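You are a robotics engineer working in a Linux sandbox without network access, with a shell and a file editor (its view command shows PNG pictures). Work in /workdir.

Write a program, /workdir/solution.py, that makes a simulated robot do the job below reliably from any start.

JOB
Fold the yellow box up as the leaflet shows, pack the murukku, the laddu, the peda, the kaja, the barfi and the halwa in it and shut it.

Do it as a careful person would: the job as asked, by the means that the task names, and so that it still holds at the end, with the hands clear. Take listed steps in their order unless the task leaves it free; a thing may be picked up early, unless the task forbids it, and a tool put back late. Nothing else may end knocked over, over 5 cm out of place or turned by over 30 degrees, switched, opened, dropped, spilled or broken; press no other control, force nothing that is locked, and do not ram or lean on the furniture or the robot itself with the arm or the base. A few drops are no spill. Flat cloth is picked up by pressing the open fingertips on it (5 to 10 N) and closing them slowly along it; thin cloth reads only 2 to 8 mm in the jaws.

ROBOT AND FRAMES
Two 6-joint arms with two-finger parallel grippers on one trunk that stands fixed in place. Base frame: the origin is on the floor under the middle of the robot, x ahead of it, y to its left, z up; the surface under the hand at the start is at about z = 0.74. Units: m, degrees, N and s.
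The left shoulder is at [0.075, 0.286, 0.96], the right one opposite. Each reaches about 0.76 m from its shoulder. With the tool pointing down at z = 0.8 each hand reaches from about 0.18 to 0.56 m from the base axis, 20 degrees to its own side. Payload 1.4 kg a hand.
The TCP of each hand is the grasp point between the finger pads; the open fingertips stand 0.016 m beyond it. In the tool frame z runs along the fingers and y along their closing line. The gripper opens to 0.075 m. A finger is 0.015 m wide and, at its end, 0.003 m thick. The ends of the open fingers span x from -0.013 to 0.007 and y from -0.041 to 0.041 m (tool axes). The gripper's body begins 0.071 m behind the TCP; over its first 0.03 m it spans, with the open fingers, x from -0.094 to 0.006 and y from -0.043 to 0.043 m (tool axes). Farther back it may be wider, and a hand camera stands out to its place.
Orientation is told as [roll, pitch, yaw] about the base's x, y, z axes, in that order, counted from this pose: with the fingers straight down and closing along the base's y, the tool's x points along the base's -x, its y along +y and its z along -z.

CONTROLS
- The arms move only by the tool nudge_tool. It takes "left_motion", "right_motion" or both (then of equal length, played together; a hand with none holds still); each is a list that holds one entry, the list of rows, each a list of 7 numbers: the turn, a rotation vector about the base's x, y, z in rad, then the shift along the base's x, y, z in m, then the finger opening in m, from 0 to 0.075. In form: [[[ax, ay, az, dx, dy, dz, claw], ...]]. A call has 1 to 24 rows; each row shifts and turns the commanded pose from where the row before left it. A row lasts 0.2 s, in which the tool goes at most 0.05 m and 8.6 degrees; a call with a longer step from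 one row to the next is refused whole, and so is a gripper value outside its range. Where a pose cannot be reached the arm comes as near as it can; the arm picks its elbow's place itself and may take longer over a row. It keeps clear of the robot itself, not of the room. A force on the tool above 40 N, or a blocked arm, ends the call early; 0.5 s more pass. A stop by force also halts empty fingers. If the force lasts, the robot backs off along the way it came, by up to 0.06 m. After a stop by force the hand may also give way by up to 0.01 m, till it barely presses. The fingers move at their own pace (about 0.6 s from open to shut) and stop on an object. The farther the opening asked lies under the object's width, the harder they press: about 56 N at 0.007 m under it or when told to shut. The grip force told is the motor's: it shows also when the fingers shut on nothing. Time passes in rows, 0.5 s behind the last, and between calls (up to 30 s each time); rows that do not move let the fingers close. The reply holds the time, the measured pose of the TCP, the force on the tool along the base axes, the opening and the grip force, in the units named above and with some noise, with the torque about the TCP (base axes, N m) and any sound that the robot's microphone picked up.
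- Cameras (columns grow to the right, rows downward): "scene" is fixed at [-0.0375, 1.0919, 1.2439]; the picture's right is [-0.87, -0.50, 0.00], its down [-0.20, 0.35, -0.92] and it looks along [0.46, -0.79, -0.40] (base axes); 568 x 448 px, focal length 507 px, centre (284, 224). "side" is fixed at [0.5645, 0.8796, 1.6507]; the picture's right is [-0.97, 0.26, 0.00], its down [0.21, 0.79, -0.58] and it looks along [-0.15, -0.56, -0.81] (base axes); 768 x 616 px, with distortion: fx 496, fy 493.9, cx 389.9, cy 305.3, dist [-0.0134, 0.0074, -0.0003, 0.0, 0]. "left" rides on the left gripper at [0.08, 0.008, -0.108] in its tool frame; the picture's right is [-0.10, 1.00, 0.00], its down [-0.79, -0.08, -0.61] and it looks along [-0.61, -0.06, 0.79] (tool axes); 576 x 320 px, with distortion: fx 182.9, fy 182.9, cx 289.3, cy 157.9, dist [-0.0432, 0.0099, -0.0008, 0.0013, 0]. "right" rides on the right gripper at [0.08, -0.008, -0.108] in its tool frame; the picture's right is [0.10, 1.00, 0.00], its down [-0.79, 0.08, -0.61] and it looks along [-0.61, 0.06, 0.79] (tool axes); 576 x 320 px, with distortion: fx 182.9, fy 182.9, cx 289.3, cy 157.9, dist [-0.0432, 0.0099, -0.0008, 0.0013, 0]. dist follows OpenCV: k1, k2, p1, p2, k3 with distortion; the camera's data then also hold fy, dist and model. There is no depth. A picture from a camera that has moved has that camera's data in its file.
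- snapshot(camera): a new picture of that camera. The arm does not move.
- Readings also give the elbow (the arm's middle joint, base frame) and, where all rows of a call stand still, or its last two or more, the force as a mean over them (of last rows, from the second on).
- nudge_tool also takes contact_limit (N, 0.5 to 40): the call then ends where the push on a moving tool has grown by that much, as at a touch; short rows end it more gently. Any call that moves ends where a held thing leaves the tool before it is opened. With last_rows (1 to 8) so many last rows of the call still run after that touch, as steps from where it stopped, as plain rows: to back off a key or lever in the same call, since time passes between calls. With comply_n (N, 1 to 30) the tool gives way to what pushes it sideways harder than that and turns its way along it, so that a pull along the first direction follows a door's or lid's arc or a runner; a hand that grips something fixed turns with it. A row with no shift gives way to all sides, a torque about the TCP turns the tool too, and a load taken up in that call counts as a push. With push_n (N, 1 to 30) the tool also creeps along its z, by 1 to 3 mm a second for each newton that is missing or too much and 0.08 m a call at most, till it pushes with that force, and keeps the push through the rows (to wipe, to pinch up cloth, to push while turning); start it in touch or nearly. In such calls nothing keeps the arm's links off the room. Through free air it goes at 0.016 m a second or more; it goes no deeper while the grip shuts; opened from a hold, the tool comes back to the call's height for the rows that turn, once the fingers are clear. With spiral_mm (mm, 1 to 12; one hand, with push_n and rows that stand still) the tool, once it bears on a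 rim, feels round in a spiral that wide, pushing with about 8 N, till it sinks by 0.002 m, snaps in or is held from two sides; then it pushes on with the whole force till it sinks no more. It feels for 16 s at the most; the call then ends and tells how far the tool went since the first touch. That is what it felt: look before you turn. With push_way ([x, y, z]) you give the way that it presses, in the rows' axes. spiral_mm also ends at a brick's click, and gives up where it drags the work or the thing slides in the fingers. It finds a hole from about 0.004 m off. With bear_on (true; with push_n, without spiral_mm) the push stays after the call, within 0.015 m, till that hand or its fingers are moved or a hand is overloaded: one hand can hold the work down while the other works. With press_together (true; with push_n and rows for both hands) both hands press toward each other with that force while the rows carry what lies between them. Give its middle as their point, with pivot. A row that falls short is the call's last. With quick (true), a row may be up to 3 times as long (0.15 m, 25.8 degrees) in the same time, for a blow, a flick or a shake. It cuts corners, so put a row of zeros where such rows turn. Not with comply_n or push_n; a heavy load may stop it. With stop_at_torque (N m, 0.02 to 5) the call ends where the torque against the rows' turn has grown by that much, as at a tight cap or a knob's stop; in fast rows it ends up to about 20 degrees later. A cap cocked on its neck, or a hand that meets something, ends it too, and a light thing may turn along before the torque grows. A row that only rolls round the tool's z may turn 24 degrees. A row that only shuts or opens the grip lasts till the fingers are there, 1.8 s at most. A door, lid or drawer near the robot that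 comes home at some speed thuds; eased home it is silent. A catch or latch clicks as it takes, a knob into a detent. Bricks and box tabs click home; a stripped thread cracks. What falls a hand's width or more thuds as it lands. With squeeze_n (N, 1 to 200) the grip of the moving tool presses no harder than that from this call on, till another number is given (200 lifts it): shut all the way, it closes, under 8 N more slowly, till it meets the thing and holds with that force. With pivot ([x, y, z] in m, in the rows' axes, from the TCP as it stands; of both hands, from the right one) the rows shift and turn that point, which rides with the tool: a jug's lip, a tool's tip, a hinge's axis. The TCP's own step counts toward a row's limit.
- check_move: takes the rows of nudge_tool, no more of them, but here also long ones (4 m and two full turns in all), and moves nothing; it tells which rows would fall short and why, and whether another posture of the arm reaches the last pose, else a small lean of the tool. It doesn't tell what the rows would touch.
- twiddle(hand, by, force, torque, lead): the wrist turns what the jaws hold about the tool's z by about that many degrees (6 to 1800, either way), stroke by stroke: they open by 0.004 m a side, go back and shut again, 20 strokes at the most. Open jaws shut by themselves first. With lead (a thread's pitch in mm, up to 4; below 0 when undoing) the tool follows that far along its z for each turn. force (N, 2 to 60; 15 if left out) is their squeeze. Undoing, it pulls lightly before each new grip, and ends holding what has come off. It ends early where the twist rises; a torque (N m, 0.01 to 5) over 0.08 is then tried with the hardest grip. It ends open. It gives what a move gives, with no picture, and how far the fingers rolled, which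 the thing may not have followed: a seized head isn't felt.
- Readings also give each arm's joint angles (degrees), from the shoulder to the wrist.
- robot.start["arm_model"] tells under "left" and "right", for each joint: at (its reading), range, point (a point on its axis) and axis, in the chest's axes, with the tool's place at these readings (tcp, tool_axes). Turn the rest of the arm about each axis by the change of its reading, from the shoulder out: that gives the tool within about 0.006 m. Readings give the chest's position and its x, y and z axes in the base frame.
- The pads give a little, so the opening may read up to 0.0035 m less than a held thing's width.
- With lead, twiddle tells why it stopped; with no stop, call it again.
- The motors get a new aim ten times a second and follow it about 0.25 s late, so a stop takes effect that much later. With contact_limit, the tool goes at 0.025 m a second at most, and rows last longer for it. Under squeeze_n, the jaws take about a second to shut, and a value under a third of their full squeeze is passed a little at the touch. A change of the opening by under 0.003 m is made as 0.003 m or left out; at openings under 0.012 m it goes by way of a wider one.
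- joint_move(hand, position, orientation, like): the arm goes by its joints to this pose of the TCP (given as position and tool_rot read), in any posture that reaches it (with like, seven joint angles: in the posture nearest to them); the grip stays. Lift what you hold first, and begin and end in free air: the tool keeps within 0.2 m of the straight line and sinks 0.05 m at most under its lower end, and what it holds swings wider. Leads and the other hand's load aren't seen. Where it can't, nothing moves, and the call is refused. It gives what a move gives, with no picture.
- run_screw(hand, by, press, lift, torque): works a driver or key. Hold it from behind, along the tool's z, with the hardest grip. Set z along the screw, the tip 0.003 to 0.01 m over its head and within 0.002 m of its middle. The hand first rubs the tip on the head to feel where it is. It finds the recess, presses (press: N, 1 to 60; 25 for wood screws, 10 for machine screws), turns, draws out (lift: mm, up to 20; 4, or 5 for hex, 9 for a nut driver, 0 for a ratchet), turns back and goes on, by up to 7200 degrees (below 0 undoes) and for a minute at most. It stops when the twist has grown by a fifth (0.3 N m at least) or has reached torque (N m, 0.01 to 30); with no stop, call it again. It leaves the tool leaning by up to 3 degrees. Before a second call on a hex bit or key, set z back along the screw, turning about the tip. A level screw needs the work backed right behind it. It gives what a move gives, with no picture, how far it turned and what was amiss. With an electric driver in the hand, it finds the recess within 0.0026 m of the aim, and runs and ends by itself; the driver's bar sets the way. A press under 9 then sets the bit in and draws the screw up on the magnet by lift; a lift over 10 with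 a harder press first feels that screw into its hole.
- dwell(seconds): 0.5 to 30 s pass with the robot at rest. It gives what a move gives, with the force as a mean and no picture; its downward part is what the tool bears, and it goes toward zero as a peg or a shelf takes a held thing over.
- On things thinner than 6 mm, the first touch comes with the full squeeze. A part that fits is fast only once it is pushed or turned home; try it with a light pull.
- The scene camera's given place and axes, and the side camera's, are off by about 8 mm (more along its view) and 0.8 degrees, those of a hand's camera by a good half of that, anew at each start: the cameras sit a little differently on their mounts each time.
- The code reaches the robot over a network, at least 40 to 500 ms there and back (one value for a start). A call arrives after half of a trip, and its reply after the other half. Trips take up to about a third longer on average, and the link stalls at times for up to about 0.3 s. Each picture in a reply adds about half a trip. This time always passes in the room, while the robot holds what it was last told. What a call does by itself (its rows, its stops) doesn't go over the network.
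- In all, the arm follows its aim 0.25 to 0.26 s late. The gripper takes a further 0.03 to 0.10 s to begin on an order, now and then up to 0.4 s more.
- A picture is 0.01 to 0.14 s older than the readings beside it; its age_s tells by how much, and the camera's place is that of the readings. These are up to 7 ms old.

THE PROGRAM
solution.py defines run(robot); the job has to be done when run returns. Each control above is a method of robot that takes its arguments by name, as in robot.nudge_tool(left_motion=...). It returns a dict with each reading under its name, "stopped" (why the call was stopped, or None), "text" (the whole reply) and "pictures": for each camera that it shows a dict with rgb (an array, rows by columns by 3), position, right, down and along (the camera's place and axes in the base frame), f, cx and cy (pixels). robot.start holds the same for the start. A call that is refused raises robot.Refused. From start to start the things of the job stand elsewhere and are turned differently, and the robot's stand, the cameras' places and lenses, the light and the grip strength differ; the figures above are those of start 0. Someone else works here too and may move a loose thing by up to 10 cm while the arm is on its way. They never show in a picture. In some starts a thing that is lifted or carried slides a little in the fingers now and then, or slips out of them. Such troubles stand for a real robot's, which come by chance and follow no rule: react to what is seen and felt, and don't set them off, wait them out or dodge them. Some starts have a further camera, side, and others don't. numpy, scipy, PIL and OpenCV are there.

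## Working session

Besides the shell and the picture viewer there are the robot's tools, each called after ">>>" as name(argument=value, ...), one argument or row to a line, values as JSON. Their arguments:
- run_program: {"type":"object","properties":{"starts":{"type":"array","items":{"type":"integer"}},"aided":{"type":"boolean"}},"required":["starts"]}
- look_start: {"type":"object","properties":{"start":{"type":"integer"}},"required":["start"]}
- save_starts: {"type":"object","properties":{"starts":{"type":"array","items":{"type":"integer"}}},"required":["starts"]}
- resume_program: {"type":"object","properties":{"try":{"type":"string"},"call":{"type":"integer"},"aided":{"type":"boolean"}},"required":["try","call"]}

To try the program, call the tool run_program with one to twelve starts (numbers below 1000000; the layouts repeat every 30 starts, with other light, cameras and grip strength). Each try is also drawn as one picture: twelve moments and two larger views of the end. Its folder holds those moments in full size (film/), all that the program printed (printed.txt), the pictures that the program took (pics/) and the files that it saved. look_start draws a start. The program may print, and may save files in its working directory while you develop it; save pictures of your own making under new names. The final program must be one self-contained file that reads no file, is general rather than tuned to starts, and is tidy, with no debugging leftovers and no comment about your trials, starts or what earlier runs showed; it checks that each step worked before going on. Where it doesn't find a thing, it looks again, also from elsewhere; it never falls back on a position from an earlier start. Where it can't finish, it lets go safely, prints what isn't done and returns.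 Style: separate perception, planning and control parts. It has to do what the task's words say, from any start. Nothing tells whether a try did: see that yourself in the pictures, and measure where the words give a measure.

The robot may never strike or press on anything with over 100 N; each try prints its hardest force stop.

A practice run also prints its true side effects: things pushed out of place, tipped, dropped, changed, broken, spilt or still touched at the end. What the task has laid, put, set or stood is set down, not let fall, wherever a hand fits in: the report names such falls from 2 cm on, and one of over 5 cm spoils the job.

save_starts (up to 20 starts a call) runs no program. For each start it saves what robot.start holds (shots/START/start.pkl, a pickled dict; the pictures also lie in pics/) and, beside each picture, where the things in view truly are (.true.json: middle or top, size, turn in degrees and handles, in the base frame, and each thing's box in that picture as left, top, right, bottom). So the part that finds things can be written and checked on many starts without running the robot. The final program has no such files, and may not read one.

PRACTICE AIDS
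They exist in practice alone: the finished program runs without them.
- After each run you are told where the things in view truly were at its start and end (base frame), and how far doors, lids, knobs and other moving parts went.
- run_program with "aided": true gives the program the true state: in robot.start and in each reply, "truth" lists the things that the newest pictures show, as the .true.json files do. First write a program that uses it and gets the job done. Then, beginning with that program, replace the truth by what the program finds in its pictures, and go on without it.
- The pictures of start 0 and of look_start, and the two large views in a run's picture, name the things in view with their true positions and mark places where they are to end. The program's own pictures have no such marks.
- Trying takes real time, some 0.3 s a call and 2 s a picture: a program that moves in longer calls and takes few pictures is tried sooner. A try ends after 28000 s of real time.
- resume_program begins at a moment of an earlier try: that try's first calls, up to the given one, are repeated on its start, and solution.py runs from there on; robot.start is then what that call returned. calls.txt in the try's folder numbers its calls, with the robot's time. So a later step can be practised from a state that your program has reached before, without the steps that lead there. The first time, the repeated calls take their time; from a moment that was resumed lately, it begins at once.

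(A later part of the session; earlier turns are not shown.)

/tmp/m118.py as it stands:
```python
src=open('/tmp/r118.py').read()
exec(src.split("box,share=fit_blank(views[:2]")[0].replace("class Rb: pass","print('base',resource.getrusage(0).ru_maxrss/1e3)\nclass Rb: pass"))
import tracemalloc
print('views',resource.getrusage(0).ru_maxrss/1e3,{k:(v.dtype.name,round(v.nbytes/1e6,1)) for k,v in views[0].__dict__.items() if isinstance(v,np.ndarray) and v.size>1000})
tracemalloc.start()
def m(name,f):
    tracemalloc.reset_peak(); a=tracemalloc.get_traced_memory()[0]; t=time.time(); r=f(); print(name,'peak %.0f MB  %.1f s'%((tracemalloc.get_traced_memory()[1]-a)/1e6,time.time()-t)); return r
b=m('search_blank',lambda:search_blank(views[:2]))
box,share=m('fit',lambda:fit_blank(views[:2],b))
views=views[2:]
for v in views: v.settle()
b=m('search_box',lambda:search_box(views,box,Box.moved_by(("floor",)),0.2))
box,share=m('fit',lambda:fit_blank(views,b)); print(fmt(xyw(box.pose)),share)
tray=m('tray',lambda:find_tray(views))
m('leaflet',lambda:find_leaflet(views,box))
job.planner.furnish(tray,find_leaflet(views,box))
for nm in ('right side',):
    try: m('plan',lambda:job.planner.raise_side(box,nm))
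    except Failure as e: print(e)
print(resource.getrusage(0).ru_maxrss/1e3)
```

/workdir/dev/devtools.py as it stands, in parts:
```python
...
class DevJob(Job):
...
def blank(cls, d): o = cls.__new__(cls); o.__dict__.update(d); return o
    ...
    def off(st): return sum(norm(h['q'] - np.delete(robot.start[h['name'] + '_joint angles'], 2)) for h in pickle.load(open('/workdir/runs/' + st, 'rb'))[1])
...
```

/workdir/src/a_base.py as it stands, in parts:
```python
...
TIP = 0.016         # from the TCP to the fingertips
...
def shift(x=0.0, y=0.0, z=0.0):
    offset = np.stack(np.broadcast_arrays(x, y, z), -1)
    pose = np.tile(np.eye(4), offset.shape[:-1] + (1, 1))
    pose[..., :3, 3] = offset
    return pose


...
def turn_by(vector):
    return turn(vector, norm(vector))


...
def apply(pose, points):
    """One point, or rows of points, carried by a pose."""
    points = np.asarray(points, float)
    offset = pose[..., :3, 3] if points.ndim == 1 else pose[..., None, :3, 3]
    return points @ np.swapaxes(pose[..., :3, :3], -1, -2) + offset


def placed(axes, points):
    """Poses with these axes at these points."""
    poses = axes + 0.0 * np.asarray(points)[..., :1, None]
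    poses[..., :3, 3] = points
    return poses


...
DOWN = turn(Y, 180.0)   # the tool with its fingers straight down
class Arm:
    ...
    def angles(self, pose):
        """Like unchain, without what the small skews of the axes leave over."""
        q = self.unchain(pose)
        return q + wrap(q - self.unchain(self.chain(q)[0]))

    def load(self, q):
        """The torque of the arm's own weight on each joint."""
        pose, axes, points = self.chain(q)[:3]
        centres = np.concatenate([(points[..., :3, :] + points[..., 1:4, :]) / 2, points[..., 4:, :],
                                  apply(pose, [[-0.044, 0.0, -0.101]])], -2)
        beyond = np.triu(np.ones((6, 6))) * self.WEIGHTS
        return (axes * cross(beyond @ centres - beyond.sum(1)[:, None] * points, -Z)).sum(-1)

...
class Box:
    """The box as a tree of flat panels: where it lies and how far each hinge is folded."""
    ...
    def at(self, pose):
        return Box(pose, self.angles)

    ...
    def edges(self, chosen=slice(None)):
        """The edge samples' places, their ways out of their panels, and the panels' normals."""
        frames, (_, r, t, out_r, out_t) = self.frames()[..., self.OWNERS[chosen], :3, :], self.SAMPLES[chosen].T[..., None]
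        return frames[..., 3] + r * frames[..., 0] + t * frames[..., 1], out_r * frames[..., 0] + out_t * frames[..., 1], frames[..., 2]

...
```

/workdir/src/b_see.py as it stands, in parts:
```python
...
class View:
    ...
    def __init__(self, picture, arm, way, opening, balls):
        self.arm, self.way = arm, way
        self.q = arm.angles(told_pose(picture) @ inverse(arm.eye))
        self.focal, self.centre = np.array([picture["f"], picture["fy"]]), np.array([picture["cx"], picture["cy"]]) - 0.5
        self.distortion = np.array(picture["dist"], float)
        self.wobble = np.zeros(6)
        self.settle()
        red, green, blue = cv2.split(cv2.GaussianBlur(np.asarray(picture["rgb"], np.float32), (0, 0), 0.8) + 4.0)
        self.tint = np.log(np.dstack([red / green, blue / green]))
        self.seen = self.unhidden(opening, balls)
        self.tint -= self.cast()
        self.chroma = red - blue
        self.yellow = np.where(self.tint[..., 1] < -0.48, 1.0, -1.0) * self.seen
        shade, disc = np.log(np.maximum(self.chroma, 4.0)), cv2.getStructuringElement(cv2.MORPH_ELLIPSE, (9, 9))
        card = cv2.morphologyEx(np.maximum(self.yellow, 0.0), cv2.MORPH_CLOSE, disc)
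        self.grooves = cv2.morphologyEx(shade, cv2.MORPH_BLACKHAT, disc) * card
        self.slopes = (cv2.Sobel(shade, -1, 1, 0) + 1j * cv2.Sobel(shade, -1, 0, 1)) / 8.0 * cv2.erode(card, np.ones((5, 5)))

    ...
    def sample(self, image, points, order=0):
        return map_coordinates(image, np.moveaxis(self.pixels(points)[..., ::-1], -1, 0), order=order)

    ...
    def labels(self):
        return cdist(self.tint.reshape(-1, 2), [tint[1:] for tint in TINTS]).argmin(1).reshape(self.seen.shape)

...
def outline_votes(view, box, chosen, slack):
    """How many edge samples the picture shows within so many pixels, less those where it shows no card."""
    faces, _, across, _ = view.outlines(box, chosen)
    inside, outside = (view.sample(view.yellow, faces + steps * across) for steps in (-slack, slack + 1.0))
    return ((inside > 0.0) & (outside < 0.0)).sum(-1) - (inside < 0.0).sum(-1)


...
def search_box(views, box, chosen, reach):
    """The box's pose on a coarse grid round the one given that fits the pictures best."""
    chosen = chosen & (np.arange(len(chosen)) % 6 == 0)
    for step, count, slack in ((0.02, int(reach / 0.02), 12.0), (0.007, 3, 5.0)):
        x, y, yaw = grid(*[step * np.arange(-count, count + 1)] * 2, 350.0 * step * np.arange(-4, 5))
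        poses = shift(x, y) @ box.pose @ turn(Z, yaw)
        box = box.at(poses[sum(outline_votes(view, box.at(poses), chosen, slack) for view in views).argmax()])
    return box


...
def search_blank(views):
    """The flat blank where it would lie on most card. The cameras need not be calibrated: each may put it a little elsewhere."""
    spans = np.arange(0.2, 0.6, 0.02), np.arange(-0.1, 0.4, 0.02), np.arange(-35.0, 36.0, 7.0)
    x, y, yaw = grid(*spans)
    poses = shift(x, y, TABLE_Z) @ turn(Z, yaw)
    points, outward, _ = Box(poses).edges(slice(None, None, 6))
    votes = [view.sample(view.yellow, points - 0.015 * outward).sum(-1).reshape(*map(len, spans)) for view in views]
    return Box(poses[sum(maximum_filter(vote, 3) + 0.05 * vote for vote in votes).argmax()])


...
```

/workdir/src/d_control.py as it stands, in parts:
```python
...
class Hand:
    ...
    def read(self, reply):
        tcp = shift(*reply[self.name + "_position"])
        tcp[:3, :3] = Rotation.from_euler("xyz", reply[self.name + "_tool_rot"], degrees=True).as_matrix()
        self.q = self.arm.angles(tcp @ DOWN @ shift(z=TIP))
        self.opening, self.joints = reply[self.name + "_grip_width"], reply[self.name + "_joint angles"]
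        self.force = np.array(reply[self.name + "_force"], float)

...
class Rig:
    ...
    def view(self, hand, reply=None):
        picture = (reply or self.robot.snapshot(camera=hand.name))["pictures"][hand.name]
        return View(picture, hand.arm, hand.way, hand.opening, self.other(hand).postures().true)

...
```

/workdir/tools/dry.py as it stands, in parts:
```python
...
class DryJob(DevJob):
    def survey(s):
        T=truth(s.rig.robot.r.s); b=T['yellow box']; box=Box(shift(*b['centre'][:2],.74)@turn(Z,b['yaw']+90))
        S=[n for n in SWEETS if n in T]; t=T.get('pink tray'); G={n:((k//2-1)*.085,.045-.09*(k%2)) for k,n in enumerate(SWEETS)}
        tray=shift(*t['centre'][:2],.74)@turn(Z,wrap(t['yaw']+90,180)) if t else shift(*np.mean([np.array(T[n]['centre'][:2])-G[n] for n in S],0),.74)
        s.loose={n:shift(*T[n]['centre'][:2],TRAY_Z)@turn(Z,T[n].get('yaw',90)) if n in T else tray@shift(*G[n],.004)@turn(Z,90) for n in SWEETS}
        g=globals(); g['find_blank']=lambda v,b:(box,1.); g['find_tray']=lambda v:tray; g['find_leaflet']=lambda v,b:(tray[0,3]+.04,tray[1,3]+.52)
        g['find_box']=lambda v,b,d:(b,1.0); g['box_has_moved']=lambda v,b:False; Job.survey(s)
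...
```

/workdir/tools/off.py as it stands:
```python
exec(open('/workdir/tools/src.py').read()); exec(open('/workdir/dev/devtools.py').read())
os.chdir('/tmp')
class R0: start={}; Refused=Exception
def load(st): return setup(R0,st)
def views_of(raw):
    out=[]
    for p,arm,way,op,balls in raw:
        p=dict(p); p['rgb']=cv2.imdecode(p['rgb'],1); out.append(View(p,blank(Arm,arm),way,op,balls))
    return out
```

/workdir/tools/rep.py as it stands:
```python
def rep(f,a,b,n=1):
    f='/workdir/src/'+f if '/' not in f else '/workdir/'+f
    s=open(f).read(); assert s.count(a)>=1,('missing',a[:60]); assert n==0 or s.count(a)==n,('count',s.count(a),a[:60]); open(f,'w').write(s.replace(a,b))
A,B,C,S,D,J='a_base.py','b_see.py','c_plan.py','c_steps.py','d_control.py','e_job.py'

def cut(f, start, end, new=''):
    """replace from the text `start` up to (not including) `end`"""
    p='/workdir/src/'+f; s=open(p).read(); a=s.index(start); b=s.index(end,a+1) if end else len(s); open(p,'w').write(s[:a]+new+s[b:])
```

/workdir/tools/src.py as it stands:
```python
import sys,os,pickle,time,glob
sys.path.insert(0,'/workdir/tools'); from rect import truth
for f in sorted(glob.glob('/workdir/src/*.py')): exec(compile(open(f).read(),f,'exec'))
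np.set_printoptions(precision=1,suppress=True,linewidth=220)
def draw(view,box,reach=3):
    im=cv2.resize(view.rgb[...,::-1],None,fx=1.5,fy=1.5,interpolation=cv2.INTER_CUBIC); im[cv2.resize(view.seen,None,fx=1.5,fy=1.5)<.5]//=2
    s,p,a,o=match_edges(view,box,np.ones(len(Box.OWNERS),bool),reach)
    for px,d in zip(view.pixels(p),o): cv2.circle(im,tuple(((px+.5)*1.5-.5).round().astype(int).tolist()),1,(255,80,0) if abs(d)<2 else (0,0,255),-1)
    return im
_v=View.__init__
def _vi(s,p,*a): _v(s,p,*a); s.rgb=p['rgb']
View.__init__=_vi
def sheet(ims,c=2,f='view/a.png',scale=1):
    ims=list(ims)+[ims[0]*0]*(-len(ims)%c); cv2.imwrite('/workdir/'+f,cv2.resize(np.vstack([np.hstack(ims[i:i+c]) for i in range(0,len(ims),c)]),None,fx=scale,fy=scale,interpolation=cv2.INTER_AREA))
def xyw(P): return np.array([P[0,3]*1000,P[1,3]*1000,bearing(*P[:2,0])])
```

```bash
cd /workdir && python3 - <<'E'
exec(open('/workdir/tools/rep.py').read())
rep(B,"self.yellow = np.where(self.tint[..., 1] < -0.48, 1.0, -1.0) * self.seen","self.yellow = np.where(self.tint[..., 1] < -0.48, self.seen, -self.seen)")
rep(B,"cv2.erode(card, np.ones((5, 5)))","cv2.erode(card, np.ones((5, 5), np.uint8))")
rep(B,"        box = box.at(poses[sum(outline_votes(view, box.at(poses), chosen, slack) for view in views).argmax()])",
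"""        votes = [sum(outline_votes(view, box.at(part), chosen, slack) for view in views) for part in np.array_split(poses, count)]
        box = box.at(poses[np.concatenate(votes).argmax()])""")
rep(B,"""    points, outward, _ = Box(poses).edges(slice(None, None, 6))
    votes = [view.sample(view.yellow, points - 0.015 * outward).sum(-1).reshape(*map(len, spans)) for view in views]
""","""    points, outward, _ = Box(np.eye(4)).edges(slice(None, None, 6))
    slices = poses.reshape(*map(len, spans), 4, 4)
    votes = [np.array([view.sample(view.yellow, apply(part, points - 0.015 * outward)).sum(-1) for part in slices]) for view in views]
""")
rep(B,".argmin(1).reshape(self.seen.shape)",".argmin(1).reshape(self.seen.shape).astype(np.uint8)")
E
python3 /tmp/m118.py
sed -i "s/g\['find_blank'\]=lambda v,b:(box,1.);/g['fit_blank']=lambda v,b:(box,1.); g['search_blank']=lambda v:box; g['search_box']=lambda *a:box;/" tools/dry.py
/usr/bin/time -f "%M kB" python3 tools/dry.py 24 2>&1 | tail -3
```

```text
base 101.044
views 229.788 {'tint': ('float32', 1.5), 'seen': ('float32', 0.7), 'chroma': ('float32', 0.7), 'yellow': ('float32', 0.7), 'grooves': ('float32', 0.7), 'slopes': ('complex64', 1.5), 'rgb': ('uint8', 0.6)}
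search_blank peak 5 MB  0.1 s
fit peak 3 MB  0.4 s
search_box peak 15 MB  3.2 s
fit peak 7 MB  3.5 s
381,194,-9 0.9909008189262967
tray peak 25 MB  0.3 s
leaflet peak 7 MB  0.1 s
plan peak 102 MB  0.8 s
343.216
bash: line 96: /usr/bin/time: No such file or directory
```

```bash
cd /workdir && cat src/c_plan.py
```

```text
# ======================================================================== planning

DICE = np.random.default_rng(0)


class Failure(Exception):
    """A step did not work."""


class Hitch(Failure):
    """A move ended early but gently: something slid between the fingers, or a pose was not quite in reach."""


class Blocked(Failure):
    """The arm stayed too far behind its command and has stopped pushing."""


class Block:
    """An obstacle: the space between two corners in some frame."""

    def __init__(self, pose, low, high):
        self.half = (np.array(high) - low) / 2
        self.into = inverse(pose @ shift(*(low + self.half)))

    def grown(self, by):
        return Block(inverse(self.into), -self.half - by, self.half + by)

    def gaps(self, balls):
        beyond = np.abs(apply(self.into, balls[..., :3])) - self.half
        return norm(np.maximum(beyond, 0.0)) + np.minimum(beyond.max(-1), 0.0) - balls[..., 3]


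def panel_block(box, name):
    return Block(box.frame(name), [*Box.OUTLINE[name].min(0), -CARD / 2], [*Box.OUTLINE[name].max(0), CARD / 2])


def panel_blocks(box, without=()):
    return [panel_block(box, name) for name in Box.PANELS if name not in without and box.corners(name)[..., 2].max() > TABLE_Z + 0.01]


def side_blocks(box, margin):
    return [panel_block(box, hand + " side").grown(margin) for hand in HANDS]


STAND = Block(np.eye(4), [-0.4, -0.6, TABLE_Z], [0.16, 0.6, 0.89])
# Balls (x, y, z, radius) that cover one finger and the rest of a hand, from the point between the fingertips.
FINGER = np.array([(0, 2, -3, 3), (-4, 3, -14, 6), (-2, 5, -30, 6), (-3, 8, -50, 8), (-22, 8, -50, 8), (-6, 10, -72, 11), (-33, 10, -72, 11),
                   (-11, 4, -22, 6), (-18, 5, -30, 6), (-25, 5, -37, 6), (-32, 6, -43, 6), (-40, 6, -50, 7), (-49, 6, -58, 7),
                   (-60, 8, -68, 9), (-73, 6, -73, 7), (-84, 4, -76, 6)]) / 1000
PALM = np.array([(x, y, -97, 14) for x in (-76, -44, -10) for y in (-29, 0, 29)]
                + [(-44, 0, z, 31) for z in (-125, -155, -185, -215)]
                + [(-82, 0, -118, 16), (10, 0, -132, 9), (35, 0, -132, 9), (60, 0, -132, 9), (88, 0, -134, 20)]) / 1000


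def gripper_balls(opening):
    finger = FINGER + np.multiply.outer(opening, [[0.0, 0.5, 0.0, 0.0]])
    return np.concatenate([finger, finger * [1, -1, 1, 1], np.broadcast_to(PALM, finger.shape[:-2] + PALM.shape)], -2)


def arm_balls(arm, q, opening, mount=np.eye(4)):
    """Balls that cover a hand and its arm."""
    pose, _, points, links = arm.chain(q)
    gripper = gripper_balls(np.broadcast_to(opening, q.shape[:-1]))
    parts = np.linspace(0.0, 1.0, 6)[:, None]
    centres = [apply(pose, gripper[..., :3]), apply(links[..., 3, :, :], arm.points[4] + [[0, 0, 0.026], [-0.04, 0, 0.026]]),
               points[..., 3:4, :] * (1 - parts) + points[..., 2:3, :] * parts,
               points[..., 2:3, :] * (1 - parts) + points[..., 1:2, :] * parts]
    centres = apply(mount, np.concatenate(centres, -2))
    radii = np.r_[FINGER[:, 3], FINGER[:, 3], PALM[:, 3], 0.037, 0.03, [0.04] * 6, [0.044] * 6]
    return np.concatenate([centres, np.broadcast_to(radii[:, None], centres.shape[:-1] + (1,))], -1)


def ball_gaps(balls, others):
    """Distance from each ball to the nearest of the others."""
    others = others.reshape(-1, 4)
    nearest = (cdist(balls.reshape(-1, 4)[:, :3], others[:, :3]) - others[:, 3]).min(1)
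    return nearest.reshape(balls.shape[:-1]) - balls[..., 3]


class Postures:
    """A batch of postures of one arm, both as it truly stands and as the robot takes it to be commanded."""

    def __init__(self, arm, q, opening=0.0, force=np.zeros(3)):
        command = q + arm.give(q, force)
        self.true = arm_balls(arm, q + arm.errors[:6] + arm.SAG * arm.load(q), opening, arm.mount(arm.errors))
        self.told = arm_balls(arm, command, opening)
        self.room = np.minimum(np.minimum(arm.room(q), arm.room(command)), np.minimum(q[..., 2] - 24.0, q[..., 1] + 60.0))

    def slack(self, blocks):
        """Free space in m round each posture. A degree to a joint's limit counts as a millimetre."""
        hand = self.told[..., :-12, :]
        own = norm(hand[..., None, :3] - self.told[..., None, -5:, :3]) - hand[..., 3:] - 0.036
        gaps = [(self.room[..., None] - 3.0) / 1000, own.min(-1), STAND.gaps(hand) - 0.016,
                STAND.gaps(self.true[..., :-12, :]), np.where(self.true[..., 3] > 0.0065, self.true[..., 2] - self.true[..., 3] - TABLE_Z, 1.0)]
        return functools.reduce(np.minimum, [gap.min(-1) for gap in gaps + [block.gaps(self.true) for block in blocks]])

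    def slack_to(self, other):
        return np.minimum(ball_gaps(self.true, other.true), ball_gaps(self.told, other.told) - 0.005).min(-1)

    def __getitem__(self, which):
        part = copy.copy(self)
        part.true, part.told, part.room = self.true[which], self.told[which], self.room[which]
        return part


def leaning(ahead=0.0, left=0.0, yaw=0.0):
    """Tool axes with the fingers pointing down, and ahead and to the left by these angles."""
    return turn(X, left) @ turn(-Y, ahead) @ turn(Z, yaw) @ DOWN


def tilted(pose, angle):
    """The box's pose when it is tilted back over the foot of its front wall."""
    return pose @ shift(-0.088) @ turn(-Y, angle) @ shift(0.088)


def merit(slack, enough=0.015):
    return np.where(slack > 0.0, np.sqrt(np.clip(slack / enough, 0.0, 1.0)), -np.inf)


def finger_corners(height):
    """The corners of the shut fingers at some height above the point between their tips."""
    x, y = grid((-1.0, 1.0), (-1.0, 1.0))
    height = np.asarray(height)[..., None] + 0.0 * x
    return np.stack([0.006 * x - 0.65 * height * (x < 0.0), y * (0.004 + 0.2 * height), -height], -1)


def bulge(axes, way, height=0.0):
    """How far the shut fingers stand out that way from the point between their tips, at some height above it."""
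    return ((np.asarray(way)[..., None, :] @ axes[..., :3, :3]) * finger_corners(height)).sum(-1).max(-1)[..., None]


class Options:
    """Ways in which a hand could do one thing: paths of poses, rated by the free space round them."""

    def __init__(self, hand, paths, costs, blocks, opening=0.0, force=np.zeros(3), keep=150):
        count = paths.shape[1]
        some = np.arange(count) if count < 20 else np.linspace(0, count - 1, 9).round().astype(int)
        q = hand.arm.solve(paths[:, some])
        reached = np.flatnonzero(hand.arm.room(q).min(1) > 3.0)
        postures = Postures(hand.arm, q[reached], np.broadcast_to(opening, count)[some], np.broadcast_to(force, (count, 3))[some])
        scores = merit(postures.slack(blocks).min(1)) - costs[reached] - hand.variety * DICE.random(len(reached))
        order = np.argsort(-scores)[:min(keep, np.isfinite(scores).sum())]
        self.hand, self.numbers, self.scores, self.postures = hand, reached[order], scores[order], postures[order]
        self.paths = paths[self.numbers]
        if os.environ.get('OPT'): print(hand.name, 'paths', len(paths), np.isfinite(costs).sum(), 'reached', len(reached), np.isfinite(costs[reached]).sum(), 'free', len(order), (postures.slack(blocks)[postures.slack(blocks).min(1).argmax()] * 1000).round() if len(reached) else q[hand.arm.room(q).min(1).argmax()][[0, -1]], file=sys.stdout)  # DEV


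def best_one(choices, task):
    """The path that rates best among these options, under its hand."""
    best = max(choices, key=lambda options: options.scores.max(initial=-np.inf))
    if not len(best.scores):
        raise Failure("no hand has room to " + task)
    note(task, best.hand.name[0], best.numbers[0], round(best.scores[0], 2))  # DEV
    return {best.hand: best.paths[0]}


def best_pair(choices, task):
    """Of pairs of options for the two hands, the two paths that go best together, each under its hand."""
    best, top = None, -np.inf
    for first, second in choices:
        for k, score in enumerate(first.scores[:25] if len(second.scores) else ()):
            if score + second.scores[0] + 1.0 <= top:
                break
            crossed = np.maximum(first.hand.side * (second.paths[:, 0, 1, 3] - first.paths[k, 0, 1, 3]), 0.0)
            totals = score + second.scores + merit(second.postures.slack_to(first.postures[k]).min(1), 0.025) - 10.0 * crossed
            if totals.max() > top:
                best, top = ((first, k), (second, totals.argmax())), totals.max()
    if best is None:
        raise Failure("the hands have no room to " + task)
    note(task, *[f'{o.hand.name[0]}{o.numbers[k]}:{o.scores[k]:.2f}' for o, k in best], f'gap {best[0][0].postures[best[0][1]].slack_to(best[1][0].postures[best[1][1]]).min() * 1000:.0f}')  # DEV
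    return {options.hand: options.paths[k] for options, k in best}


def press_poses(pose, spots):
    """Poses of shut fingers that stand on these spots of the flat card, and how awkward each is."""
    ahead, left, yaw = grid((0, 12, 22, 32, 42), (-46, -38, -27, -14, 0, 14, 27, 38, 46), (-95, -68, -48, -28, 0, 28, 48, 68, 95))
    axes = (pose @ leaning(ahead, left, yaw))[:, None]
    points = apply(pose, np.c_[spots, np.full(len(spots), CARD)])
    poses = placed(axes, points + bulge(axes, -Z) * Z).reshape(-1, 4, 4)
    return poses, 0.8 * (1.0 + poses[:, 2, 2]) + np.repeat(np.abs(yaw), len(spots)) / 2000


def pinch_poses(spots, ways):
    """In a panel's frame, poses of jaws round it: their tips at one of the spots and pointing one of the ways."""
    spot, way, flip = grid(range(len(spots)), ways, (0, 180))
    r, t = np.array(spots)[spot.astype(int)].T
    return shift(r, t) @ turn(Z, way) @ turn(Y, 90.0) @ turn(Z, 90.0 + flip)


def route(arm, start, goal, opening, blocks, other, margin):
    """Joint angles of a free way from start to goal, or None."""
    def raised(q, heights):
        return arm.solve(shift(z=heights) @ arm.pose(q))

    def slack(q):
        postures = Postures(arm, q, opening)
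        return np.minimum(postures.slack(blocks), postures.slack_to(other))

    if Postures(arm, goal, opening).slack_to(other) < margin:
        return None
    heights = grid((0.0, 0.04, 0.09, 0.15), (0.0, 0.04, 0.09, 0.15))
    corners = np.stack([raised(start, heights[0]), raised(goal, heights[1])], 1)
    detours = np.tile(corners, (8, 1, 1)) + DICE.normal(0.0, 15.0, (8 * len(corners), 1, 6))
    parts = np.linspace(0.0, 1.0, 10)[:, None]
    for vias in (corners, detours):
        ways = np.concatenate([np.broadcast_to(start, vias[:, :1].shape), vias, np.broadcast_to(goal, vias[:, :1].shape)], 1)
        q = (ways[:, :-1, None] * (1 - parts) + ways[:, 1:, None] * parts).reshape(len(ways), -1, 6)
        ends = [slack(end) - 0.003 + 0.0007 * norm(q - end) for end in (start, goal)]
        spare = (slack(q) - np.minimum(0.012, np.minimum(*ends))).min(1)
        score = np.where(spare > margin / 3 - 0.006, 10000 * np.minimum(spare, 0.002) - norm(np.diff(ways, axis=1)).sum(1), -np.inf)
        if np.isfinite(score.max()):
            return ways[score.argmax(), 1:]
    return None


def plan_moves(hands, goals, blocks):
    """Stages of free ways that take hands to their goals: together, one after the other, or with one making way first."""
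    def swept(hand, way):
        corners = np.vstack([hand.aim, way])
        return Postures(hand.arm, np.linspace(corners[:-1], corners[1:], 6).reshape(-1, 6), WIDE)

    moves = list(goals.items())
    orders = [moves, moves[::-1]]
    orders += [[(hand, hand.parked())] + order for order in orders for hand in hands if hand is not order[0][0] and not hand.holding()]
    for margin, order in itertools.product((0.015, 0.0), orders):
        at, stages = {hand: hand.aim for hand in hands}, []
        for hand, pose in order:
            other = hands[hand is hands[0]]
            way = route(hand.arm, at[hand], hand.arm.solve(pose), max(hand.grip, hand.opening), blocks,
                        Postures(other.arm, at[other], other.opening), margin)
            if way is None:
                break
            at[hand] = way[-1]
            stages.append((hand, way))
        else:
            together = len(stages) == 2 and swept(*stages[0]).slack_to(swept(*stages[1])).min() > 0.015
            return [dict(stages)] if together else [dict([stage]) for stage in stages]
    raise Failure("no free way for the hands")


note = lambda *a: None  # DEV
```

```bash
cd /workdir && sed -n 356,392p runs/094_start114/log.txt | cut -c1-200; echo ......; sed -n 262,282p runs/094_start114/log.txt | cut -c1-200
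```

```text
#350 bring l 60,48,139 e 1,1,1 F 2,0,0 | 
#351 bring r 30,-56,130 e 0,1,-5 F 4,3,0 | 
#353 LOOK 383/425 465,203,1 e 2,0,0 ls=91(-1) rs=91(+0)
PLAN tip the box l 1 0.89
#354 bring r -181,-581,210 e 1,-1,-3 F 2,-1,2 | 
#355 bring l -87,32,76 e -1,0,1 F 0,0,1 g34 | 
#356 glance 115,105,1 true 2,0,0
#357 take_card l -86,48,18 e -1,-1,1 F 0,-1,4 g2 | 473,202,1 lfe=85
#358 tip_over l -99,48,12 e -2,0,1 F -3,-1,8 g2 | 443,202,1 t50 fw=50 lfe=88 ls=90 rs=90
#359 tip_over l -87,32,76 e -1,1,-2 F 0,0,-1 g34 | 478,201,1 fw=20 lfe=86 ls=91
PLAN anchor left t: 657.8 left_position: [0.3859, 0.2304, 0.8319] left_tool_rot: [-0.8, 16.2, -91.2] left_force: [0.3
#361 bring l -46,57,141 e 0,-1,-3 F 0,1,-2 | 
#362 bring r -70,-54,135 e 8,7,3 F -3,-3,-1 | 
PLAN anchor right t: 666.5 left_position: [0.4264, 0.2629, 0.894] left_tool_rot: [-17.7, -13.3, -40.3] left_force: [0.
#365 LOOK 396/441 470,203,0 e 2,1,0 fw=20(-0) ls=90(-1) lfe=89(+3) rs=91(+0) rfe=91(+2)
PLAN roll the front wall l28:0.94 r3610:0.42 gap 22
#366 bring l -210,24,60 e -1,1,-1 F 1,1,-1 | 
LAG  [r lag -0.5,1.0,-4.7,-0.0,0.9,-1.0 27mm 4.2deg]
#368 STOP bring stopped in row 16 (right hand): the arm was blocked; the commanded pose is now the measured one | 
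#368 FAIL stopped in row 16 (right hand): the arm was blocked; the commanded pose is now the measured one
#369 retreat l -211,24,60 e 0,0,0 F 0,-1,0 r 16,-28,47 e 16,12,32 F 2,3,-1 | 
#370 retreat l -213,25,120 e 1,0,0 F 1,0,0 | 
#371 retreat r 5,-63,95 e 9,11,17 F 4,2,0 | 
PLAN anchor left t: 687.4 left_position: [0.2662, 0.226, 0.8738] left_tool_rot: [-0.1, -0.5, 92.7] left_force: [-0.6,
PLAN anchor right t: 688.1 left_position: [0.2663, 0.226, 0.8739] left_tool_rot: [-0.1, -0.5, 92.7] left_force: [0.3, 
#374 bring l -11,55,131 e -2,-1,-1 F -3,0,0 | 
#375 bring r -33,-51,122 e 1,3,1 F 1,2,-2 | 
#377 LOOK 357/396 469,202,1 e 2,1,0 
PLAN roll the front wall l28:0.84 r3610:0.36 gap 22
#378 bring l -210,24,60 e -2,1,-2 F 1,1,0 | 
LAG  [r lag 0.0,1.3,-4.7,0.7,-1.1,-0.9 19mm 3.2deg]
#380 STOP bring stopped in row 5 (right hand): the arm was blocked; the commanded pose is now the measured one | 
#380 FAIL stopped in row 5 (right hand): the arm was blocked; the commanded pose is now the measured one
#381 retreat l -211,25,58 e 0,0,0 F 0,-1,1 r 21,-32,48 e 16,13,35 F -1,-2,0 | 
#382 retreat l -213,25,118 e 1,0,0 F 1,0,-1 | 
#383 retreat r 10,-67,95 e 11,11,32 F 5,2,1 | 
PLAN anchor left t: 711.7 left_position: [0.2653, 0.2261, 0.8721] left_tool_rot: [-0.1, -0.3, 92.9] left_force: [0.0,
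......
#259 bring r 134,-113,70 e 0,-1,0 F -3,-1,0 | 
#261 glance 190,171,0 true 2,0,0
#262 stand l -20,50,3 e -1,-1,0 F 1,0,11 | 
PLAN touch l 2.3 tilt 0
#263 hold_down l -20,50,3 e -2,-1,1 F -1,0,16 | 
#264 6/43 t1.5 r 136,-91,12 e -1,6,6 F -3,-2,1 | rbe=23
#265 14/43 t0.5 r 124,-64,18 e 6,-2,5 F -1,-2,0 | rbe=44
#266 21/43 t0.9 r 108,-55,23 e 7,-4,4 F 5,1,0 | rbe=62 rs=92
#267 27/43 t1.9 r 93,-51,28 e 2,-3,1 F 5,2,1 | rbe=98
#268 34/43 t2.3 r 71,-51,28 e 12,-5,4 F 6,2,0 | rbe=116 rs=90
#269 38/43 t2.5 r 62,-52,28 e 20,-6,6 F 6,2,1 | rbe=119 rs=87
#270 39/43 t2.5 r 59,-52,28 e 21,-6,6 F 7,2,1 | 
#271 39/43 t2.5 r 59,-52,28 e 21,-6,7 F 5,2,0 | rbe=120
LAG  [r lag -0.4,-0.9,-1.3,-0.8,0.0,-0.8 21mm 3.2deg]
#273 STOP fold_ear stopped in row 12 (right hand): the arm was blocked; the commanded pose is now the measured one | rbe=68 rs=90
#273 FAIL stopped in row 12 (right hand): the arm was blocked; the commanded pose is now the measured one
LAG  [l lag 0.4,-0.5,0.7,-0.3,-0.4,-0.2 4mm 0.7deg]  [r lag 0.2,-0.8,-1.7,-1.1,0.8,-0.0 23mm 3.7deg]
#275 STOP retreat stopped in row 3 (right hand): the arm was blocked; the commanded pose is now the measured one | 
#276 retreat l -21,49,63 e 1,0,-1 F -1,0,-1 | 
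#277 retreat r 102,-101,120 e 1,4,8 F 3,3,0 | 
PLAN anchor left t: 492.1 left_position: [0.3567, 0.2552, 0.8176] left_tool_rot: [1.3, 1.5, 35.3] left_force: [-0.1, 
```

```bash
cd /workdir && ls runs/094_start114/film; sed -n 364,370p runs/094_start114/calls.txt | cut -c1-250; python3 - <<'E'
import pickle,numpy as np
np.set_printoptions(precision=3,suppress=True)
f=open('/workdir/runs/094_start114/raw.pkl','rb'); R={}
while True:
    try: r=pickle.load(f); R[r[0]]=r
    except EOFError: break
for k in (271,272,366,367,368,379,391,403,415,437,448):
    r=R[k][3]; print(k,R[k][1],r.get('stopped'),'R',r['right_joint angles'],r['right_position'],r['right_elbow'],r['right_force'],'L',r['left_joint angles'],r['left_position'],r['left_elbow'])
print(R[367][3]['text'])
E
```

```text
00_0s.png
01_47s.png
02_71s.png
03_110s.png
04_157s.png
05_197s.png
06_274s.png
07_348s.png
08_496s.png
09_686s.png
10_766s.png
11_863s.png
364 666.6 s snapshot
365 666.7 s snapshot
366 675.9 s nudge_tool
367 680.2 s nudge_tool
368 681.7 s dwell
369 682.9 s nudge_tool
370 684.5 s nudge_tool
271 nudge_tool None R [43.6, 58.8, 0.0, 68.4, 18.0, 81.1, 94.2] [0.4557, 0.172, 0.8078] [0.238, -0.13, 1.097] [5.1, 2.3, -0.2] L [3.1, 33.8, 0.0, 116.5, 31.7, 90.5, 38.7] [0.3559, 0.2581, 0.7569] [0.227, 0.291, 1.179]
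272 nudge_tool stopped in row 12 (right hand): the arm was blocked; the commanded pose is now the measured one R [38.6, 71.2, 0.0, 30.1, 48.1, 76.2, 88.0] [0.5051, 0.1607, 0.8621] [0.271, -0.1321, 1.0449] [-0.2, -0.8, -1.0] L [3.1, 33.7, 0.0, 116.5, 31.8, 90.2, 38.7] [0.356, 0.2569, 0.7577] [0.226, 0.2911, 1.1799]
366 nudge_tool None R [52.1, 56.2, 0.0, 42.5, 48.0, 84.9, 10.0] [0.4021, 0.176, 0.9057] [0.2072, -0.1112, 1.107] [0.5, 0.0, 0.0] L [8.8, 0.3, 0.0, 145.8, 33.9, 90.6, 101.2] [0.2676, 0.2259, 0.8133] [0.081, 0.2971, 1.2241]
367 nudge_tool stopped in row 16 (right hand): the arm was blocked; the commanded pose is now the measured one R [43.7, 72.8, 0.0, 35.7, 29.9, 72.4, 4.6] [0.4884, 0.1841, 0.8144] [0.257, -0.1121, 1.0381] [-1.3, -1.9, -0.7] L [8.8, 0.4, 0.0, 145.8, 33.9, 90.6, 101.2] [0.2677, 0.2258, 0.8133] [0.081, 0.2971, 1.2241]
368 dwell None R [43.7, 72.8, 0.0, 35.3, 29.9, 72.4, 4.6] [0.4895, 0.1853, 0.8174] [0.257, -0.1121, 1.0381] [-1.0, -0.9, 0.2] L [8.8, 0.4, 0.0, 145.8, 33.9, 90.5, 101.2] [0.2677, 0.2258, 0.8133] [0.081, 0.2971, 1.2241]
379 nudge_tool stopped in row 5 (right hand): the arm was blocked; the commanded pose is now the measured one R [43.2, 72.1, 0.0, 36.5, 28.7, 72.6, 4.5] [0.4951, 0.1819, 0.8195] [0.258, -0.1139, 1.0412] [-0.5, 1.2, -0.7] L [8.7, 0.5, 0.0, 146.0, 33.5, 90.4, 101.4] [0.2674, 0.2257, 0.8121] [0.0819, 0.297, 1.224]
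391 nudge_tool stopped in row 5 (right hand): the arm was blocked; the commanded pose is now the measured one R [43.1, 72.1, 0.0, 34.6, 28.7, 72.6, 4.4] [0.5014, 0.186, 0.8321] [0.2582, -0.115, 1.0411] [-2.0, -2.0, -1.4] L [8.7, 0.7, 0.0, 145.4, 34.0, 90.4, 101.3] [0.2692, 0.2254, 0.8134] [0.0829, 0.2961, 1.224]
403 nudge_tool stopped in row 5 (right hand): the arm was blocked; the commanded pose is now the measured one R [43.1, 72.6, 0.0, 34.7, 28.7, 72.7, 4.4] [0.5005, 0.1849, 0.8262] [0.2581, -0.1138, 1.039] [-2.4, -1.9, -0.9] L [8.8, 0.9, 0.0, 145.2, 33.8, 90.5, 101.2] [0.2705, 0.2254, 0.8135] [0.0839, 0.2959, 1.2242]
415 nudge_tool stopped in row 5 (right hand): the arm was blocked; the commanded pose is now the measured one R [43.3, 72.2, 0.0, 32.8, 29.1, 72.5, 4.7] [0.503, 0.1911, 0.8418] [0.257, -0.1141, 1.041] [-2.4, -2.3, -0.8] L [23.7, 3.7, 0.0, 142.5, 34.2, 90.9, -64.0] [0.2622, 0.2574, 0.8138] [0.0941, 0.285, 1.2228]
437 nudge_tool stopped in row 7 (right hand): the arm was blocked; the commanded pose is now the measured one R [45.2, 72.5, 0.0, 36.2, 31.9, 70.1, 0.7] [0.4663, 0.1911, 0.8118] [0.2509, -0.1069, 1.039] [0.4, -0.1, 0.1] L [30.2, 0.8, 0.0, 144.6, 33.9, 91.1, -51.1] [0.2409, 0.2381, 0.8163] [0.08, 0.2879, 1.2239]
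448 nudge_tool stopped in row 15 (right hand): the arm was blocked; the commanded pose is now the measured one R [44.0, 73.3, 0.0, 35.8, 32.2, 69.6, 20.5] [0.4645, 0.1915, 0.8117] [0.256, -0.1103, 1.0357] [-1.1, -1.1, -0.9] L [5.9, 27.5, 0.0, 89.8, 53.0, 79.5, -15.0] [0.4413, 0.2413, 0.8919] [0.2009, 0.285, 1.194]
t: 680.2
left_position: [0.2677, 0.2258, 0.8133]
left_tool_rot: [-0.1, -0.5, 92.5]
left_force: [-0.3, 0.9, -0.3]
left_moment: [0.01, -0.02, -0.04]
left_grip_width: 0.0
left_grasp_force: 39.7
left_joint angles: [8.8, 0.4, 0.0, 145.8, 33.9, 90.6, 101.2]
left_elbow: [0.081, 0.2971, 1.2241]
right_position: [0.4884, 0.1841, 0.8144]
right_tool_rot: [21.3, -40.0, 38.0]
right_force: [-1.3, -1.9, -0.7]
right_moment: [-0.04, 0.01, 0.02]
right_grip_width: 0.0
right_grasp_force: 39.9
right_joint angles: [43.7, 72.8, 0.0, 35.7, 29.9, 72.4, 4.6]
right_elbow: [0.257, -0.1121, 1.0381]
right joints allow a turn about the tool's z of: [110.0, -120.0]
chest position: [-0.0, -0.0001, 0.9601]
chest axes: [[1.0, 0.0, 0.0], [0.0, 1.0, 0.0], [0.0, 0.0, 1.0]]
stops so far: 4
stopped in row 16 (right hand): the arm was blocked; the commanded pose is now the measured one
```

View /workdir/runs/094_start114/film.png

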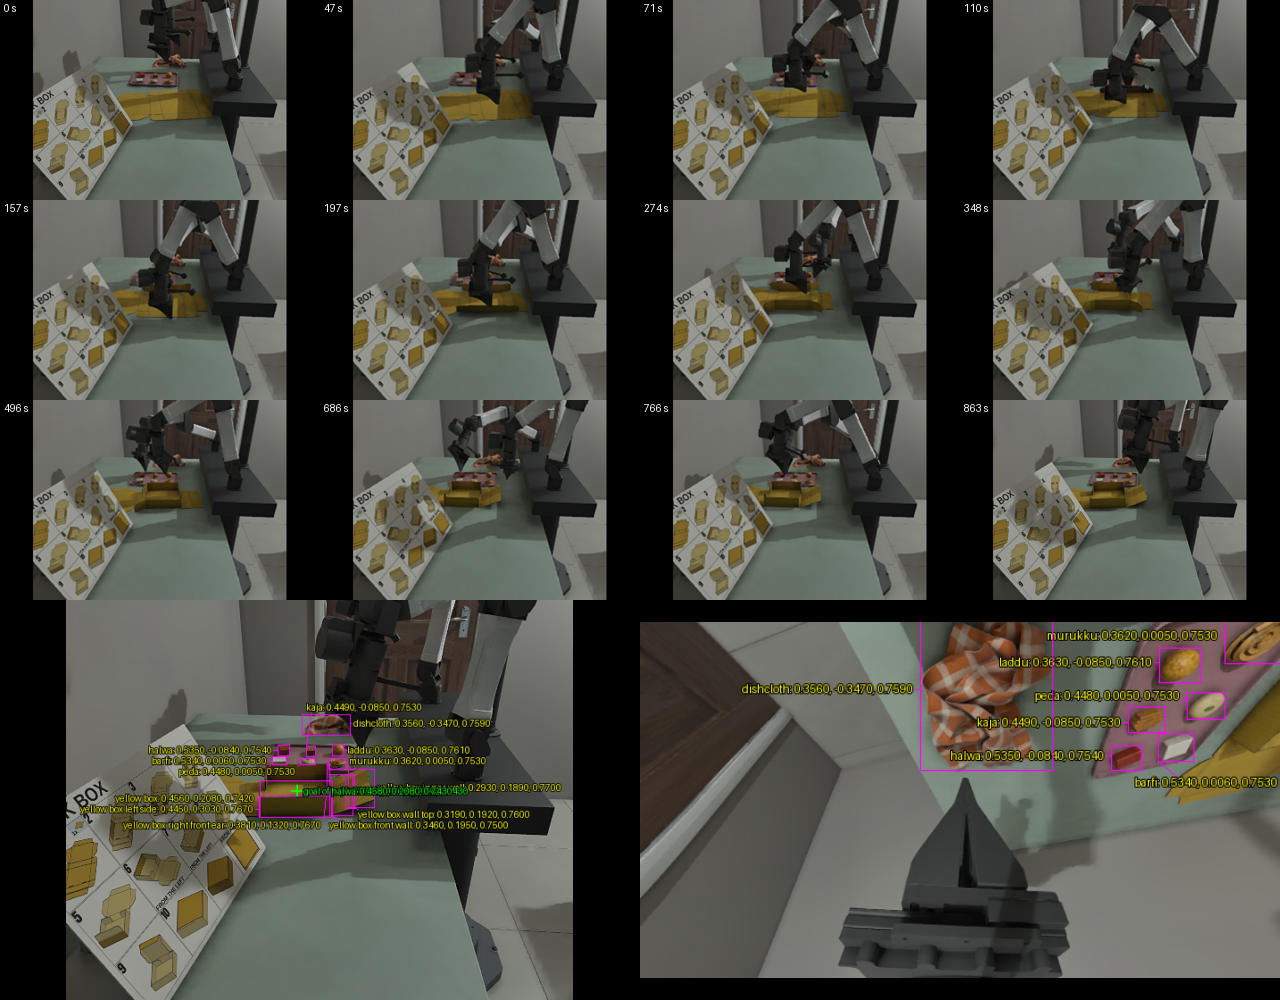

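```bash
cd /workdir; cat > /tmp/b114.py <<'E'
exec(open('/workdir/tools/off.py').read())
np.set_printoptions(precision=1,suppress=True)
run=sys.argv[1]
f=open(f'/workdir/runs/{run}/raw.pkl','rb'); R={}
while True:
    try: r=pickle.load(f); R[r[0]]=r
    except EOFError: break
import glob
st=sorted(glob.glob(f'/workdir/runs/{run}/state*.pkl'),key=lambda s:int(s.split('state')[-1][:-4]))
def tcp(r,n):
    t=shift(*r[n+'_position']); t[:3,:3]=Rotation.from_euler('xyz',r[n+'_tool_rot'],degrees=True).as_matrix(); return t@DOWN
for k in map(int,sys.argv[2:]):
    s=[x for x in st if int(x.split('state')[-1][:-4])<k][-1]; n,hands,*_=pickle.load(open(s,'rb'))
    h=blank(Hand,hands[1]|{'arm':blank(Arm,hands[1]['arm'])}); sent=h.sent
    print('call',k,'state',n,'drag',(h.arm.drag*100).round(),'err',h.arm.errors[:6])
    for j in range(n+1,k+1):
        if j in R and R[j][1]=='nudge_tool' and 'right_motion' in R[j][2]:
            for i,row in enumerate(R[j][2]['right_motion'][0]):
                sent=placed(turn_by(np.degrees(row[:3]))@sent,sent[:3,3]+row[3:6])
                if j==k: print('  row',i+1,h.arm.angles(sent@shift(z=TIP)),(sent[:3,3]*1000))
            r=R[j][3]; print(' ',j,'t',r['t'],'measured',np.delete(r['right_joint angles'],2),np.array(r['right_position'])*1000,r['stopped'])
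E
python3 /tmp/b114.py 094_start114 367 379 391
```

```text
call 367 state 365 drag [ 28.  69.  53.  57.  82. 113.  18.  13.  18.  13.  19.  18.   3.] err [-0.   0.1 -0.3  7.1  0.1  0.2]
  row 1 [52.4 52.7 45.3 50.6 83.9 13.3] [384.6 167.4 919.8]
  row 2 [52.6 49.1 46.9 53.5 82.3 15.6] [368.7 160.4 941.4]
  row 3 [53.1 44.8 48.6 56.8 80.9 20.2] [348.7 152.9 968.2]
  row 4 [53.5 40.5 50.2 60.1 79.5 24.8] [328.1 143.9 994.2]
  row 5 [53.9 36.2 51.8 63.5 78.1 29.5] [ 307.1  133.4 1019.3]
  row 6 [52.6 38.8 52.1 59.2 76.6 27.7] [ 325.2  142.5 1002.2]
  row 7 [51.3 41.9 51.4 55.5 75.1 26. ] [343.2 151.6 985.1]
  row 8 [49.2 44.7 50.9 49.6 72.  24.7] [368.5 162.6 975. ]
  row 9 [47.1 47.4 50.5 43.7 69.  23.4] [393.9 170.9 965.4]
  row 10 [45.  50.1 50.  37.8 65.9 22.2] [419.2 176.5 956.1]
  row 11 [44.7 54.8 45.7 36.2 68.9 18.5] [443.5 181.  934.5]
  row 12 [44.3 59.6 42.  34.6 70.  14.8] [460.7 185.1 910.2]
  row 13 [44.  64.3 38.4 33.  71.1 11.1] [477.  187.8 885.2]
  row 14 [43.6 69.1 34.7 31.4 72.2  7.3] [492.1 189.1 859.8]
  row 15 [43.3 73.8 31.  29.9 73.3  3.6] [506.1 189.  834. ]
  row 16 [43.3 73.8 31.  29.9 73.3  3.6] [506.1 189.  834. ]
  367 t 680.2 measured [43.7 72.8 35.7 29.9 72.4  4.6] [488.4 184.1 814.4] stopped in row 16 (right hand): the arm was blocked; the commanded pose is now the measured one
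call 379 state 377 drag [ 27.  69.  53.  57.  82. 112.  18.  13.  17.  13.  19.  18.   3.] err [-0.   0.1 -0.3  7.1  0.1  0.2]
  row 1 [50.1 58.1 44.3 37.5 89.2  8.7] [449.2 179.4 894. ]
  row 2 [48.5 63.  40.9 35.6 85.   6.8] [462.1 184.9 869.5]
  row 3 [45.9 68.3 36.3 32.6 78.2  5.2] [482.2 190.1 851.8]
  row 4 [43.3 73.5 31.6 29.6 71.4  3.6] [501.2 191.5 834.9]
  row 5 [43.3 73.5 31.6 29.6 71.4  3.6] [501.2 191.5 834.9]
  379 t 704.7 measured [43.2 72.1 36.5 28.7 72.6  4.5] [495.1 181.9 819.5] stopped in row 5 (right hand): the arm was blocked; the commanded pose is now the measured one
call 391 state 389 drag [ 26.  69.  53.  57.  84. 111.  18.  13.  18.  13.  19.  18.   3.] err [-0.   0.1 -0.3  7.1  0.1  0.2]
  row 1 [50.1 57.9 44.6 37.4 89.2  8.7] [449.1 179.  894. ]
  row 2 [48.5 62.9 41.1 35.5 84.9  6.8] [462.3 184.5 869.6]
  row 3 [45.8 68.2 36.3 32.6 78.1  5.2] [483.  189.5 851.9]
  row 4 [43.1 73.6 31.5 29.7 71.4  3.5] [502.5 190.4 834.9]
  row 5 [43.1 73.6 31.5 29.7 71.4  3.5] [502.5 190.4 834.9]
  391 t 728.8 measured [43.1 72.1 34.6 28.7 72.6  4.4] [501.4 186.  832.1] stopped in row 5 (right hand): the arm was blocked; the commanded pose is now the measured one
```

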